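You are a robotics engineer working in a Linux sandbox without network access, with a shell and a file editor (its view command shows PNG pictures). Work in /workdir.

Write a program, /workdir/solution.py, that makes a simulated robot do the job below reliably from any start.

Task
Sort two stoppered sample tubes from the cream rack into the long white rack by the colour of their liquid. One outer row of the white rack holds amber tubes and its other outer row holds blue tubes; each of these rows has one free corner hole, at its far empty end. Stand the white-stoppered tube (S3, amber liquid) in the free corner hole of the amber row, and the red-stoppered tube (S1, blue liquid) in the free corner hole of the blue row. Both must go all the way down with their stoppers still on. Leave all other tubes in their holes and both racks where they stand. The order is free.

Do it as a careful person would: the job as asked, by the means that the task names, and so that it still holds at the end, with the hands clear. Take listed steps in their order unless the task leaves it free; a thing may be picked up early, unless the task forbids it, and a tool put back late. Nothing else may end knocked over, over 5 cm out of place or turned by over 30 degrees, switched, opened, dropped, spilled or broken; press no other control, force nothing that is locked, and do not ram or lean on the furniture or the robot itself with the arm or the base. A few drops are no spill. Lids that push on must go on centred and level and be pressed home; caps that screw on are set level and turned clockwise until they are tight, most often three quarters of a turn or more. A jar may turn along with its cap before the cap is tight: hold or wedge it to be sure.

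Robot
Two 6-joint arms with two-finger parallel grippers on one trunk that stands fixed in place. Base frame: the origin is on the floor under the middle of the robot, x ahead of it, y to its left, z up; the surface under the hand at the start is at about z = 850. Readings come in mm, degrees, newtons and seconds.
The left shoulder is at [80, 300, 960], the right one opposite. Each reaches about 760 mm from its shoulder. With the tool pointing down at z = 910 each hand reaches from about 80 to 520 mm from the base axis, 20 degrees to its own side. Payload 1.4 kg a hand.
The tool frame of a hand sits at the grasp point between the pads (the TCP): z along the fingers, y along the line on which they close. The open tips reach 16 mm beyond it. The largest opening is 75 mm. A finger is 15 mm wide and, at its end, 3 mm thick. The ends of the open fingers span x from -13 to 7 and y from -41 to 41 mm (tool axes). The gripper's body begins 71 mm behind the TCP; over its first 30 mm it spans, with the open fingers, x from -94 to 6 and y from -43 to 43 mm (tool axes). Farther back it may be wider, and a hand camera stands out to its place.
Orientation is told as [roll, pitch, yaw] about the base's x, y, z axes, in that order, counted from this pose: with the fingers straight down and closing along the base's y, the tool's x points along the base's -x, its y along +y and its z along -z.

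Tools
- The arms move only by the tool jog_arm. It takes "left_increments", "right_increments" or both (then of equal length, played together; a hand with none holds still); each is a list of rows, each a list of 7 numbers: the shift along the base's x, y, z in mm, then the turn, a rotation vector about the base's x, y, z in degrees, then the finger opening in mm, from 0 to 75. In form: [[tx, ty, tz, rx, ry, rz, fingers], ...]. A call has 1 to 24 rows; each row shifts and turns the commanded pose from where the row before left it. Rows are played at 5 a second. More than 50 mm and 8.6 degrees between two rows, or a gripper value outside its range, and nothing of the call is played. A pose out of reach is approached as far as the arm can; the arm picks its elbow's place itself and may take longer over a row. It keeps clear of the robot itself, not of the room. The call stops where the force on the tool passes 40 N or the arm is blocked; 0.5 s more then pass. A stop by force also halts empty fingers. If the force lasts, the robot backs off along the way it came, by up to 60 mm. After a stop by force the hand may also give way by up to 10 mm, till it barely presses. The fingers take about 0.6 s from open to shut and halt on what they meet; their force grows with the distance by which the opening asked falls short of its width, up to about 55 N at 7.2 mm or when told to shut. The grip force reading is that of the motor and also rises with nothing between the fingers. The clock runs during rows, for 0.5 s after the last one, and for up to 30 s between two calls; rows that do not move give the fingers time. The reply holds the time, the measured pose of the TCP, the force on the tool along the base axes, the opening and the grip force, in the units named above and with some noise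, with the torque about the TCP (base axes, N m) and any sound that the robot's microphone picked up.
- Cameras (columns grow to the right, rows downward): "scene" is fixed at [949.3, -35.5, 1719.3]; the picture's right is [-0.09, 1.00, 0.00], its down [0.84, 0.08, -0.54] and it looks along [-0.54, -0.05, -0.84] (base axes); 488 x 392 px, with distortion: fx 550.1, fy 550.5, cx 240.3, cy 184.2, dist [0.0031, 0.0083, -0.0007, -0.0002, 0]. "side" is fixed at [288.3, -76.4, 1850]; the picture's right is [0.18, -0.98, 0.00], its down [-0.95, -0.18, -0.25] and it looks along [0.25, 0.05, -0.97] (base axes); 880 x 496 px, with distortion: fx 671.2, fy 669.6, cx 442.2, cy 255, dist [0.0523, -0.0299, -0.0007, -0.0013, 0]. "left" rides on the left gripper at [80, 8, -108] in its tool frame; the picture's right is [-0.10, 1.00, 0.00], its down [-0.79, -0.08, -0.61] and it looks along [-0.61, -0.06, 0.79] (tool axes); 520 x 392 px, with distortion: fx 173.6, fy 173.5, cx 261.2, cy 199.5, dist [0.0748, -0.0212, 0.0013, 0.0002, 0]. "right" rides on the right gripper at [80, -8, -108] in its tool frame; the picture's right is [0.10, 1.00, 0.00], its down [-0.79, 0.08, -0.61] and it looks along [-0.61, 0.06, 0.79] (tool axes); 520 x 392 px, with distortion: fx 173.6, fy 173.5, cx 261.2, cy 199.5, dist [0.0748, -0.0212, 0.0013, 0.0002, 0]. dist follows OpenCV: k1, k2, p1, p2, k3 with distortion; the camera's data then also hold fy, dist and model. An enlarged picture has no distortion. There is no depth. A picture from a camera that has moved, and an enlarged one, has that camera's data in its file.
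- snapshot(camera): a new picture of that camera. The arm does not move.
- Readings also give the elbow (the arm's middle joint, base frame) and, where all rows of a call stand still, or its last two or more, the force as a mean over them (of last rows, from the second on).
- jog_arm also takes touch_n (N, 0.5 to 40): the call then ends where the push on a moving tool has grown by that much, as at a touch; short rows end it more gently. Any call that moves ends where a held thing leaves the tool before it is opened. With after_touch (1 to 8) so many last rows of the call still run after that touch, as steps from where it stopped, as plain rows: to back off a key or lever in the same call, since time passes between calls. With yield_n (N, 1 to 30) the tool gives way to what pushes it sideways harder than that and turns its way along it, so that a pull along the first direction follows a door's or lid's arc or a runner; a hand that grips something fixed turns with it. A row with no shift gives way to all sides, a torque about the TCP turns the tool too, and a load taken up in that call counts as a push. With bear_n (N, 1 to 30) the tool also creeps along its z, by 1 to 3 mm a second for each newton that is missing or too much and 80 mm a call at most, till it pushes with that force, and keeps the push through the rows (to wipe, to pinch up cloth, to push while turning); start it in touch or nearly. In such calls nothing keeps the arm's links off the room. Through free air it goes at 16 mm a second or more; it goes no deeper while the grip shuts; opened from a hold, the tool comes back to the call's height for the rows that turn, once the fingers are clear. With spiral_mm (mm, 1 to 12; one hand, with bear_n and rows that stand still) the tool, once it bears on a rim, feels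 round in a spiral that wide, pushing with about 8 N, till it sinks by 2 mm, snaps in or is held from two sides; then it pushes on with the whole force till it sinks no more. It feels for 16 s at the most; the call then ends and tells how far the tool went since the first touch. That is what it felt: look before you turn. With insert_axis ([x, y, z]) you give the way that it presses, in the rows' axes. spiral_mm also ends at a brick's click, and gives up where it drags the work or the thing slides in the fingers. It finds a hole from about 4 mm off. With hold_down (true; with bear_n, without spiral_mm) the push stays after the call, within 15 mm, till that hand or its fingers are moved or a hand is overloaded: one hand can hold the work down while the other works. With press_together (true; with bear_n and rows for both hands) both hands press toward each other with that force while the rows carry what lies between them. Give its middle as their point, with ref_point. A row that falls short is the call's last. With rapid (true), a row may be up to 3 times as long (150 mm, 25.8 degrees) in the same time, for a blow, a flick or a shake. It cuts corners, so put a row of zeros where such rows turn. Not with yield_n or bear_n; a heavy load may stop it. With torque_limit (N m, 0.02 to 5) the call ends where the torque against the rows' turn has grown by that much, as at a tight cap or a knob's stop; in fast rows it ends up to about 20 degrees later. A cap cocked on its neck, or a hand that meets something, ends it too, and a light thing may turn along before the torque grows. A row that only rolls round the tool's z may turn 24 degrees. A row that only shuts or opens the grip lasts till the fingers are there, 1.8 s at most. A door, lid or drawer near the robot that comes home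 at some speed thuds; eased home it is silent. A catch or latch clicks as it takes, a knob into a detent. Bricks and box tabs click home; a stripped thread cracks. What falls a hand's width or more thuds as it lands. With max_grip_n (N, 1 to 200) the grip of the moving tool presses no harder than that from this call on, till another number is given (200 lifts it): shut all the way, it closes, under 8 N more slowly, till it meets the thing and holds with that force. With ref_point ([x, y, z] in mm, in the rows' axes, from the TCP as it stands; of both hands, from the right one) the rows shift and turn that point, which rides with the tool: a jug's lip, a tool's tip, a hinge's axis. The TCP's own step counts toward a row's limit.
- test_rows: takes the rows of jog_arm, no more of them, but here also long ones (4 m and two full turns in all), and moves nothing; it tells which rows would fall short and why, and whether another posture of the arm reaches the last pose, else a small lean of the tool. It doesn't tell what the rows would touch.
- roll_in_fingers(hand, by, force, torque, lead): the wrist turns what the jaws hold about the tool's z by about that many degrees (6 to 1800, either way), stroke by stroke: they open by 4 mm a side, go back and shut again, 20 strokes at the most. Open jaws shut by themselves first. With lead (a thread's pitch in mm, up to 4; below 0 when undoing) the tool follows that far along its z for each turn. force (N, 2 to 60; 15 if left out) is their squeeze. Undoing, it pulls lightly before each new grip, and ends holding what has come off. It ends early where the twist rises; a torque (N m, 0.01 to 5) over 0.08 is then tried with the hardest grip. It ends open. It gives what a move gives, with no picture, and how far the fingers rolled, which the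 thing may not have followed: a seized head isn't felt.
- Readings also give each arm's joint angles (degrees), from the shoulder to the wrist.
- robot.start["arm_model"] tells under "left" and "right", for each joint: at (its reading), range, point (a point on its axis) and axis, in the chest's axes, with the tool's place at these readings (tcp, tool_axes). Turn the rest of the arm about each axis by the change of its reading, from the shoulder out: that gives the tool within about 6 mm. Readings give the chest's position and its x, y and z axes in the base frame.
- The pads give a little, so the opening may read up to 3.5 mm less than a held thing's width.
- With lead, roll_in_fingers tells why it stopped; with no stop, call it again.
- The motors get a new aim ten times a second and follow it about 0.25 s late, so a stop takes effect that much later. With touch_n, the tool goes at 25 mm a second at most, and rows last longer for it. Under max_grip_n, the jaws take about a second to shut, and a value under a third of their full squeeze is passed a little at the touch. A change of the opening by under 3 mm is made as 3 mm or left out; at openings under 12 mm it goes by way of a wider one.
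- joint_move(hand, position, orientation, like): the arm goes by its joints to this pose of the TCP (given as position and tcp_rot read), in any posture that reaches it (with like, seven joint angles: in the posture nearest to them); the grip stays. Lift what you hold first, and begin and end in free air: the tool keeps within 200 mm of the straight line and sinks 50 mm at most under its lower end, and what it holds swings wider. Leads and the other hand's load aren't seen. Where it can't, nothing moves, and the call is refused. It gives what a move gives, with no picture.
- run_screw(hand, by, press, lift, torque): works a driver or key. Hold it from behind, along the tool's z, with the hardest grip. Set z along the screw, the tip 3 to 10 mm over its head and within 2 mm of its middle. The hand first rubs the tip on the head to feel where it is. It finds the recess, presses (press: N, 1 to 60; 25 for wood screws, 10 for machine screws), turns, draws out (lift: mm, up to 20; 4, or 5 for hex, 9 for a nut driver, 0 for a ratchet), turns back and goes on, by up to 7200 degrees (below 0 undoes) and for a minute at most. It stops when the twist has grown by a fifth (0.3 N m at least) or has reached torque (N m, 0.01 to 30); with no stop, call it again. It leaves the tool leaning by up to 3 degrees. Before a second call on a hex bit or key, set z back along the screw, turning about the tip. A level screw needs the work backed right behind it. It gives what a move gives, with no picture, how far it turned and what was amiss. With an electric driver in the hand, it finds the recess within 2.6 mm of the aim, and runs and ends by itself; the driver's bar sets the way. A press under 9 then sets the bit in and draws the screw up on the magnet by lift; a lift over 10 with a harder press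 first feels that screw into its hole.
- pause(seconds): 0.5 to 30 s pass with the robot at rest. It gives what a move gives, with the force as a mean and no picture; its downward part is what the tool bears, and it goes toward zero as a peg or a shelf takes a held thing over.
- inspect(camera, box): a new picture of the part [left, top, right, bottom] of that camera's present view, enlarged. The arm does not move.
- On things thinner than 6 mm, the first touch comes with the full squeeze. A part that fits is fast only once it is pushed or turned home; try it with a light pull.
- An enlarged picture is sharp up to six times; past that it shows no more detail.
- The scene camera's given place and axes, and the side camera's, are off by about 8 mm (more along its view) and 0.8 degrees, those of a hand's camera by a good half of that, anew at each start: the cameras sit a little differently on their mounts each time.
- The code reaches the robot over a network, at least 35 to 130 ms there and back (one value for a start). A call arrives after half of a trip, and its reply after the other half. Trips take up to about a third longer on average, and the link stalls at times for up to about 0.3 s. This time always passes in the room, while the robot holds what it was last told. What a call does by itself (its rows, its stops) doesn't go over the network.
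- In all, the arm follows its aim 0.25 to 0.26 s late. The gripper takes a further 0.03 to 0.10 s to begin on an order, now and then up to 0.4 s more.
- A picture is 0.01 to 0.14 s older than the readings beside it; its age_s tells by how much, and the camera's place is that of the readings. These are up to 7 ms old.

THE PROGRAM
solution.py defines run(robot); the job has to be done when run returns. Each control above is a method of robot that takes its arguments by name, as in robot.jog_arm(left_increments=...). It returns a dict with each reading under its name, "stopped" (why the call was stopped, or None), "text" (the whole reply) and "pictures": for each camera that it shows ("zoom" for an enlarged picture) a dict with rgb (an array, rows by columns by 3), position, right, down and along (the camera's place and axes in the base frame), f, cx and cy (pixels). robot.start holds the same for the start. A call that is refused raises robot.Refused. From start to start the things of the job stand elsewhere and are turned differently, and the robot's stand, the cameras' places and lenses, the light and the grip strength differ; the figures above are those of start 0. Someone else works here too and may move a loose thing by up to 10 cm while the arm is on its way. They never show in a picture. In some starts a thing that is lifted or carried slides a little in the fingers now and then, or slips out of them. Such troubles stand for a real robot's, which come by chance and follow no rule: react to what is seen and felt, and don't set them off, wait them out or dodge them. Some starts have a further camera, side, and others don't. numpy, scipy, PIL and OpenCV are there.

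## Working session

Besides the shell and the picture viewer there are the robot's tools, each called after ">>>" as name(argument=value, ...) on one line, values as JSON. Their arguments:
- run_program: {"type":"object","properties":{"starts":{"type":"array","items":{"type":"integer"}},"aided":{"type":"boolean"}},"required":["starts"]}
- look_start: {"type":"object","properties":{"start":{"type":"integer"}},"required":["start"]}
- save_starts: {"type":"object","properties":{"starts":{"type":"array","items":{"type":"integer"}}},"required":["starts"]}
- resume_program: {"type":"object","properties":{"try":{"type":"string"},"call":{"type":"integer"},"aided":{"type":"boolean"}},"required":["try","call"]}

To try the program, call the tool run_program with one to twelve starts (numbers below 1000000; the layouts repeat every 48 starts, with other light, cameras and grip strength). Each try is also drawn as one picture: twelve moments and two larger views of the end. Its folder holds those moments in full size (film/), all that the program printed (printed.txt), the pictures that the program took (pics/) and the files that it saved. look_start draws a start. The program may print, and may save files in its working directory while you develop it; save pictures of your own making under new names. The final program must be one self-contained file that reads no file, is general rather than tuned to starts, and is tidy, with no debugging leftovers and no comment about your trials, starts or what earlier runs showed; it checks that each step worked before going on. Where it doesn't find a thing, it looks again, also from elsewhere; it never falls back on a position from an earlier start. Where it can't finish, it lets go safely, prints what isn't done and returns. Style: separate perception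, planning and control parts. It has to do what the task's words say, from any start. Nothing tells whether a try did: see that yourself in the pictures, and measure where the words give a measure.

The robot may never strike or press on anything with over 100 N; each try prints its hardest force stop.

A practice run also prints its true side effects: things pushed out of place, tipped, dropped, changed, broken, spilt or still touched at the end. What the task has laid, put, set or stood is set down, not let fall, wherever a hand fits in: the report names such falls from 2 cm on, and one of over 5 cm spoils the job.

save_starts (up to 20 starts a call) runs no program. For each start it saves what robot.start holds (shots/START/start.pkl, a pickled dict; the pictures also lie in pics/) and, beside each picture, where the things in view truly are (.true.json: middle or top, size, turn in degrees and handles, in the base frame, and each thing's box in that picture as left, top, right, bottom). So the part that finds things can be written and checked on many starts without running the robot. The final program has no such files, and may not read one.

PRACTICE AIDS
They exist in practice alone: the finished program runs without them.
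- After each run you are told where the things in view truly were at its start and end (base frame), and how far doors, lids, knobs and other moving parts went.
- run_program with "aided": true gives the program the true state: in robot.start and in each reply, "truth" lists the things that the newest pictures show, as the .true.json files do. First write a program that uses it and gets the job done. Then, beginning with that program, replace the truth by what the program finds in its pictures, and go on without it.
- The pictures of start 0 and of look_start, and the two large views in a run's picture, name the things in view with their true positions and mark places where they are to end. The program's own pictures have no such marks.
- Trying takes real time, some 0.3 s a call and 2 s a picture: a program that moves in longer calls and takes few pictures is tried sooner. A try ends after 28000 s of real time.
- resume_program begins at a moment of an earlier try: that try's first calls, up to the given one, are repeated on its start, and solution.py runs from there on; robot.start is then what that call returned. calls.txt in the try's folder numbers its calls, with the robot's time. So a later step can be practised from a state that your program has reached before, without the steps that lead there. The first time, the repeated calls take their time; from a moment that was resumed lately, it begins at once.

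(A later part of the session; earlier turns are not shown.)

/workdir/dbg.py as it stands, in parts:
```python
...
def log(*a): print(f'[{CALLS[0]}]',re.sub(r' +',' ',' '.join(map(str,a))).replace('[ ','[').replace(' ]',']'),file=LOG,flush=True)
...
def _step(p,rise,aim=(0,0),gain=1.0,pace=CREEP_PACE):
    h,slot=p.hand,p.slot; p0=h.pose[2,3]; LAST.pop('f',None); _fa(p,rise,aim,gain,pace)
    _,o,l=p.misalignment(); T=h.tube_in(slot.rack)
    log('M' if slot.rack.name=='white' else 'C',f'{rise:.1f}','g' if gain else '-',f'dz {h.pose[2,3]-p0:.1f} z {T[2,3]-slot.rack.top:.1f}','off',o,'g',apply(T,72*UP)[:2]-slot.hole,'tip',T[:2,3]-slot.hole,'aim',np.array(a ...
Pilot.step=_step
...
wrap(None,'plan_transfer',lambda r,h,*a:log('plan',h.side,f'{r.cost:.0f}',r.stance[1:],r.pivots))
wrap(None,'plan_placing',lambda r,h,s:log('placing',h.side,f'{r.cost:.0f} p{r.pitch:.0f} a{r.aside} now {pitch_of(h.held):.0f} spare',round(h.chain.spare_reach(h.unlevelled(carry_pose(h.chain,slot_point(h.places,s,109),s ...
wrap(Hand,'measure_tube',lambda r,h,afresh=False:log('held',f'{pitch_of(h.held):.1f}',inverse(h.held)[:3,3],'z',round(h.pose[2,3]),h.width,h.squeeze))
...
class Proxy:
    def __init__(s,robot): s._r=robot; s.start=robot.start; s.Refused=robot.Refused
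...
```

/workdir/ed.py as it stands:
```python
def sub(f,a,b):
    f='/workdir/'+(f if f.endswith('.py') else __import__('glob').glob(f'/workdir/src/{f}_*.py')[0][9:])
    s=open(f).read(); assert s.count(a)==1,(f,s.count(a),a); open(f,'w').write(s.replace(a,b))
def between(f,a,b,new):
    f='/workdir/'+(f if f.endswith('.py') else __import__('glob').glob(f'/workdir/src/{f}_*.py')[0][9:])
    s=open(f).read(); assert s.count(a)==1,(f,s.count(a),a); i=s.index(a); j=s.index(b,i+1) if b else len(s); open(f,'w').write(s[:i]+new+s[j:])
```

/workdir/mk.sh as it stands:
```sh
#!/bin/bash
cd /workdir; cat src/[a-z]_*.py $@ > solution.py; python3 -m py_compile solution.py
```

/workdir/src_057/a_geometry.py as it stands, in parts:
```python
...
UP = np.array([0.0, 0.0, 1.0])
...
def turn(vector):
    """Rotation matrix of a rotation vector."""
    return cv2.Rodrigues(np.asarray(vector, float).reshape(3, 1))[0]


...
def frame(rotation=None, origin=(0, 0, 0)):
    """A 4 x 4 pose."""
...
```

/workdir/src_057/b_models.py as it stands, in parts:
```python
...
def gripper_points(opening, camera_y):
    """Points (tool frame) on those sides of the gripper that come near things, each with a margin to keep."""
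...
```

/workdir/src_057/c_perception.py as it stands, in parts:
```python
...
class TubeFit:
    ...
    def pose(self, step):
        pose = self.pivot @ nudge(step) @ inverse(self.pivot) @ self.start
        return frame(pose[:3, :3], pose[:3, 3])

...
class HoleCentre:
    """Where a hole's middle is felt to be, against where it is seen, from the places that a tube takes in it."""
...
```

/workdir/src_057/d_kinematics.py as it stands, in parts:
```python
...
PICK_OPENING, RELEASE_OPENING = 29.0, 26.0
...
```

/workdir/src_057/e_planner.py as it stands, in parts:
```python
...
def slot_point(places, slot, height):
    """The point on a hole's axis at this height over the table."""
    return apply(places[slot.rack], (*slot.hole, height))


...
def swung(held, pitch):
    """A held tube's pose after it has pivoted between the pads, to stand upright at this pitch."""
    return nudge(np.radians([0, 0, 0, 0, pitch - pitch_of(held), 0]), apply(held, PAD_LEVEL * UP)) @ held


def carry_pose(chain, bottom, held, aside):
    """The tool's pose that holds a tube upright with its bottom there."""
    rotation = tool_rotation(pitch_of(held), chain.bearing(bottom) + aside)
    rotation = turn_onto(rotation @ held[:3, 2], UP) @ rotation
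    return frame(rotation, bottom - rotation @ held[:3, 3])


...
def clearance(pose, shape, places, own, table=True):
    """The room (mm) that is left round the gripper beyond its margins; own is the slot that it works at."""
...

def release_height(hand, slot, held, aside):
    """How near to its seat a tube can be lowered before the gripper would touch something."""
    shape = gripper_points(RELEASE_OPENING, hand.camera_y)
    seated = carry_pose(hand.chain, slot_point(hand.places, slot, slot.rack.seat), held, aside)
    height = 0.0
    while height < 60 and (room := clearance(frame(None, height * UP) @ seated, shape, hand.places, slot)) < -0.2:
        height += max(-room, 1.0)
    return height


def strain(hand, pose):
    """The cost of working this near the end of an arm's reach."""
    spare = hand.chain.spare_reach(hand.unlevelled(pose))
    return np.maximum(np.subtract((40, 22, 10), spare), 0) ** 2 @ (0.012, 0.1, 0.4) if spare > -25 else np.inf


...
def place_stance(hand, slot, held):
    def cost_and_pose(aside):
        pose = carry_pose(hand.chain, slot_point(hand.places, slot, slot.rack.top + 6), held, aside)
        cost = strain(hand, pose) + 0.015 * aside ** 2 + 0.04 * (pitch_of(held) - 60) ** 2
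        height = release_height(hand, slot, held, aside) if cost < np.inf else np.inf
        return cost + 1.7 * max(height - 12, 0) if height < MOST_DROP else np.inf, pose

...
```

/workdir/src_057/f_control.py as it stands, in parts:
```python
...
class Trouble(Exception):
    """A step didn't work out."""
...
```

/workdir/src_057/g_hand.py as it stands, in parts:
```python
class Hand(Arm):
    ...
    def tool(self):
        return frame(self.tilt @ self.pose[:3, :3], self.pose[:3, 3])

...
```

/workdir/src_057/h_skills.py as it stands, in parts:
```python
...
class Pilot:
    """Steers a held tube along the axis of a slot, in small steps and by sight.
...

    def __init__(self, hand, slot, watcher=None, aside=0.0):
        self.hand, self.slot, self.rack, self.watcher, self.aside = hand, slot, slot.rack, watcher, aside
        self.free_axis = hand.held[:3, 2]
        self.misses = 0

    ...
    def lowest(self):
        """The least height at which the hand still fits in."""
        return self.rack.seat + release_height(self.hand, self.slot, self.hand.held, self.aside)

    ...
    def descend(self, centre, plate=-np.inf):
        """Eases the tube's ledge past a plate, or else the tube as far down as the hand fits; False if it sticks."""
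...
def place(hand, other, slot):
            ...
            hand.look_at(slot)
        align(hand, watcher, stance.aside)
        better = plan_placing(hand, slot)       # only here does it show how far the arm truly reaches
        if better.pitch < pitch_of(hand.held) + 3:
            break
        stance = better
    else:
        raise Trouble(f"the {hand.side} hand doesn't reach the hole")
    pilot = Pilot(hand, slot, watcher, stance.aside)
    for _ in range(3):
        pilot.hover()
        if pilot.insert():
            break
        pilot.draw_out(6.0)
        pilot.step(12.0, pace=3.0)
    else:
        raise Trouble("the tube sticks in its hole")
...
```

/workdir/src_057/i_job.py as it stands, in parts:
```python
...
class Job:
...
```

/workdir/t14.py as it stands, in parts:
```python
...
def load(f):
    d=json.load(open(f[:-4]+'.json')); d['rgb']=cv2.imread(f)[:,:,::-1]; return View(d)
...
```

```bash
cd /workdir; echo "no side cam: $(grep -L 'search side' runs/05[457]_*/log.txt | wc -l) of $(ls runs/05[457]_*/log.txt | wc -l)"; cat > e3.py <<'EOF'
from ed import *
between('e',"def release_height(","def strain(",'''def release_height(hand, slot, pose, held, margin):
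    """How near to its seat a tube can be lowered, with the tool turned as in this pose, before the gripper would
    touch something. From the other rack, whose place is less sure, it keeps this margin in addition.
    """
    shape = gripper_points(RELEASE_OPENING, hand.camera_y)
    seated = frame(pose[:3, :3], slot_point(hand.places, slot, slot.rack.seat) - pose[:3, :3] @ held[:3, 3])
    height = 0.0
    while height < 60:
        room = min(clearance(frame(None, height * UP) @ seated, shape, {rack: place}, slot)
                   - margin * (rack is not slot.rack) for rack, place in hand.places.items())
        if room > -0.2:
            break
        height += max(-room, 1.0)
    return height


''')
sub('e',"release_height(hand, slot, held, aside) if","release_height(hand, slot, pose, held, 3.0) if")
sub('h',"release_height(self.hand, self.slot, self.hand.held, self.aside)","release_height(self.hand, self.slot, self.hand.tool(), self.hand.held, -4.0)")
sub('h',"""    def __init__(self, hand, slot, watcher=None, aside=0.0):
        self.hand, self.slot, self.rack, self.watcher, self.aside = hand, slot, slot.rack, watcher, aside
""","""    def __init__(self, hand, slot, watcher=None):
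        self.hand, self.slot, self.rack, self.watcher = hand, slot, slot.rack, watcher
""")
sub('h',"Pilot(hand, slot, watcher, stance.aside)","Pilot(hand, slot, watcher)")
sub('dbg.py',"round(release_height(h,s,swung(h.held,r.pitch),r.aside))","round(release_height(h,s,carry_pose(h.chain,slot_point(h.places,s,109),swung(h.held,r.pitch),r.aside),swung(h.held,r.pitch),3))")
sub('dbg.py',"sq {h.squeeze}',","sq {h.squeeze}'+(f' low {p.lowest()-slot.rack.seat:.0f}' if p.watcher else ''),")
EOF
python e3.py; ./mk.sh dbg.py; cat t23.py; grep -h -E "\] plan |placing" runs/057_start{7047,555555,6001,2043}/log.txt
```

```text
no side cam: 0 of 36
from t14 import *
import pickle,re
def setup(run,side):
    s=int(run.split('start')[1]); st=pickle.load(open(f'shots/{s%48}/start.pkl','rb'))
    class R: start=st
    h=Hand(R,side); m=re.search(rf'mount {side} True \[(.*)\]',open(f'runs/{run}/log.txt').read()).group(1)
    h.mount=frame(h.mount[:3,:3],np.array(m.split(),float)); return h,pics('runs/'+run)
def nominal(pitch):
    b=np.array([600,0,0.]); R=tool_rotation(pitch,0)
    return inverse(frame(R,b+grip_height(pitch)*UP-R@GRIP_POINT))@frame(None,b)
def fit(h,views,held,spread,colour):
    axis=held[:3,2]; across=unit(np.cross((0,1,0),axis))
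    pivot=frame(np.c_[across,np.cross(axis,across),axis],apply(held,80*UP))
    f=TubeFit([(v,h.mount) for v in views],colour,held,pivot,(*spread,0.001)); return f.best()
ENDS=(1.5,.5,.7,.005,.025)
if __name__=='__main__':
    h,P=setup('053_start37','left'); held=nominal(66)
    held=fit(h,[load(P[61])],held,(2,1,6,.03,.08),BLUE)[0]; held=fit(h,[load(P[62]),load(P[63])],held,ENDS,BLUE)[0]
    for c in (93,96,99,102,105,108,111,117,123):
        V=[load(P[c]),load(P[c+1])]; out=[]
        t=time.time()
        for d in (0,3,6,9):
            r=fit(h,V,swung(held,pitch_of(held)+d),ENDS,BLUE); out.append(r)
        print(c,[(round(pitch_of(r[0]),1),(100*np.array(r[1])).astype(int).tolist()) for r in out],round(time.time()-t,1))
        r2=fit(h,V,swung(held,pitch_of(held)+2),(1.5,.5,1.0,.005,.06),BLUE)
        held=max(out,key=lambda r:sum(r[1]))[0]; print('     ->',round(pitch_of(held),1),apply(held,80*UP),' wide',round(pitch_of(r2[0]),1),100*np.array(r2[1])//1)
[24] plan left 17 (74, 0) False
[24] plan right 38 (80, -16) False
[28] plan left 19 (74, 0) False
[69] placing left 7 p72 a8 now 72 spare 33 rel 11
[79] placing left 14 p72 a16 now 72 spare 23 rel 10
[129] plan left inf (64, 0) False
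[129] plan right 22 (74, -8) False
[134] plan right 21 (74, -8) False
[197] placing right 21 p76 a0 now 76 spare 30 rel 18
[207] placing right 24 p76 a0 now 76 spare 26 rel 19
[23] plan left 10 (72, 0) False
[23] plan right 57 (72, -16) False
[27] plan left 10 (72, 0) False
[68] placing left 6 p71 a8 now 71 spare 49 rel 11
[78] placing left 9 p71 a16 now 71 spare 43 rel 11
[128] plan left inf (64, 0) False
[128] plan right 11 (68, -8) False
[133] plan right 10 (70, -8) False
[178] placing right 12 p72 a-8 now 72 spare 34 rel 15
[209] placing right 14 p73 a-8 now 73 spare 38 rel 16
[24] plan left 7 (72, 0) False
[24] plan right 78 (76, -16) True
[28] plan left 7 (72, 0) False
[84] placing left 13 p73 a16 now 73 spare 25 rel 12
[94] placing left 12 p73 a16 now 73 spare 27 rel 12
[191] plan left inf (64, 0) False
[191] plan right 28 (76, -8) False
[196] plan right 28 (76, -8) False
[240] placing right 31 p76 a0 now 76 spare 18 rel 20
[271] placing right 30 p77 a0 now 77 spare 23 rel 21
[24] plan left 59 (68, 0) True
[24] plan right 742 (80, -8) True
[28] plan left 59 (68, 0) True
[65] placing left 60 p88 a16 now 67 spare 20 rel 15
[127] placing left 48 p89 a16 now 89 spare 19 rel 15
[209] plan left inf (64, 0) False
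[209] plan right 171 (80, 0) True
[214] plan right 161 (80, 0) True
[279] placing right 137 p96 a0 now 69 spare 9 rel 37
[364] placing right 123 p98 a0 now 98 spare 15 rel 43
```

```bash
cd /workdir; python - <<'EOF'
import pickle,glob
print([ (s,) for s in range(40) if 'side' not in pickle.load(open(f'shots/{s}/start.pkl','rb'))['pictures']])
EOF
for f in runs/057_*/log.txt; do grep -h search $f | cut -c1-60 | tr '\n' ' '; echo; done; ls runs/057_start1013/pics | head -8
```

```text
[]
[10] search side cream None (array([455. , 194. , 850.7]), a [12] search side white None (array([618.5, -46.4, 857.]), ar 
[10] search side cream None (array([619.3, 98.3, 852.4]), ar [12] search side white None (array([782.5, -141.5, 853.7]),  
[10] search side cream None (array([627.7, 184.1, 855.5]), a [12] search side white None (array([790.7, -52.7, 853.9]), a 
[10] search side cream None (array([622.6, 199.3, 851.9]), a [12] search side white None (array([787.8, -44.7, 848.2]), a 
[10] search side cream None (array([589.6, 233.3, 850.7]), a [12] search side white None (array([753. , -6.5, 855.7]), ar 
[10] search side cream None (array([572.4, 94.3, 849.7]), ar [12] search side white None (array([735.9, -145.4, 852.3]),  
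[10] search side cream None (array([556.5, 185.1, 848.2]), a [12] search side white None (array([717.4, -55.4, 850.8]), a 
[10] search side cream None (array([561.9, 186.8, 865.4]), a [12] search side white None (array([726.1, -51.3, 865.3]), a 
[10] search side cream None (array([558.4, 185.1, 855.]), ar [12] search side white None (array([721.9, -51.5, 853.1]), a 
[10] search side cream None (array([458.8, 256.3, 865.8]), a [12] search side white None (array([621.4, 15.1, 867.4]), ar 
[10] search side cream None (array([448.7, 140.2, 841.5]), a [12] search side white None (array([612.4, -99.5, 845.4]), a 
[10] search side cream None (array([432.9, 251.3, 854.6]), a [12] search side white None (array([598.2, 12.6, 851.3]), ar 
000_left.json
000_left.png
000_right.json
000_right.png
000_scene.json
000_scene.png
000_side.json
000_side.png
```

```bash
cd /workdir; cat > x_var.py <<'EOF'


import glob
def which(start):
    for f in glob.glob('/workdir/shots/*/start.pkl'):
        s=pickle.load(open(f,'rb'))
        if np.allclose(s['pictures']['scene']['position'],start['pictures']['scene']['position'],atol=.05) and np.allclose(s['pictures']['side']['position'],start['pictures']['side']['position'],atol=.05): return int(f.split('/')[-2])
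VAR={5:'noside',33:'noside',23:'noside',38:'noside',39:'noside',3:'noside',2:'back',1:'back',4:'lay',31:'lay',6:'moved',7:'moved'}
_run2=run
def run(robot):
    global ATTEMPTS
    v=VAR.get(which(robot.start)); log('VARIANT',v); print(v)
    if v=='noside': del robot.start['pictures']['side']
    if v in('back','lay'):
        ATTEMPTS=2; old=Pilot.hover
        def hover(p):
            old(p)
            if v=='lay' or p.rack.name=='white':
                if p.rack.name=='white': p.descend(HoleCentre(),p.rack.top)
                raise Trouble('forced')
        Pilot.hover=hover
    if v=='moved':
        n=[0]; rng=np.random.default_rng(which(robot.start)); oldf=Job.fetch
        def shift(job,rack,d):
            a=rng.uniform(0,6.3); log('MOVE',rack.name,d,round(a,1))
            for h in job.hands: h.places[rack]=frame(None,(d*np.cos(a),d*np.sin(a),0))@h.places[rack]@frame(turn(0.15*UP))
        def fetch(job,c):
            n[0]+=1
            if n[0] in(1,3): shift(job,job.cream,90 if n[0]==1 else 40)
            h=oldf(job,c); shift(job,job.white,45 if job.done else 90); return h
        Job.fetch=fetch
    _run2(robot)
EOF
./mk.sh dbg.py x_var.py; python -c "import solution"; rm -f log.txt
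```

```text
(no output)
```

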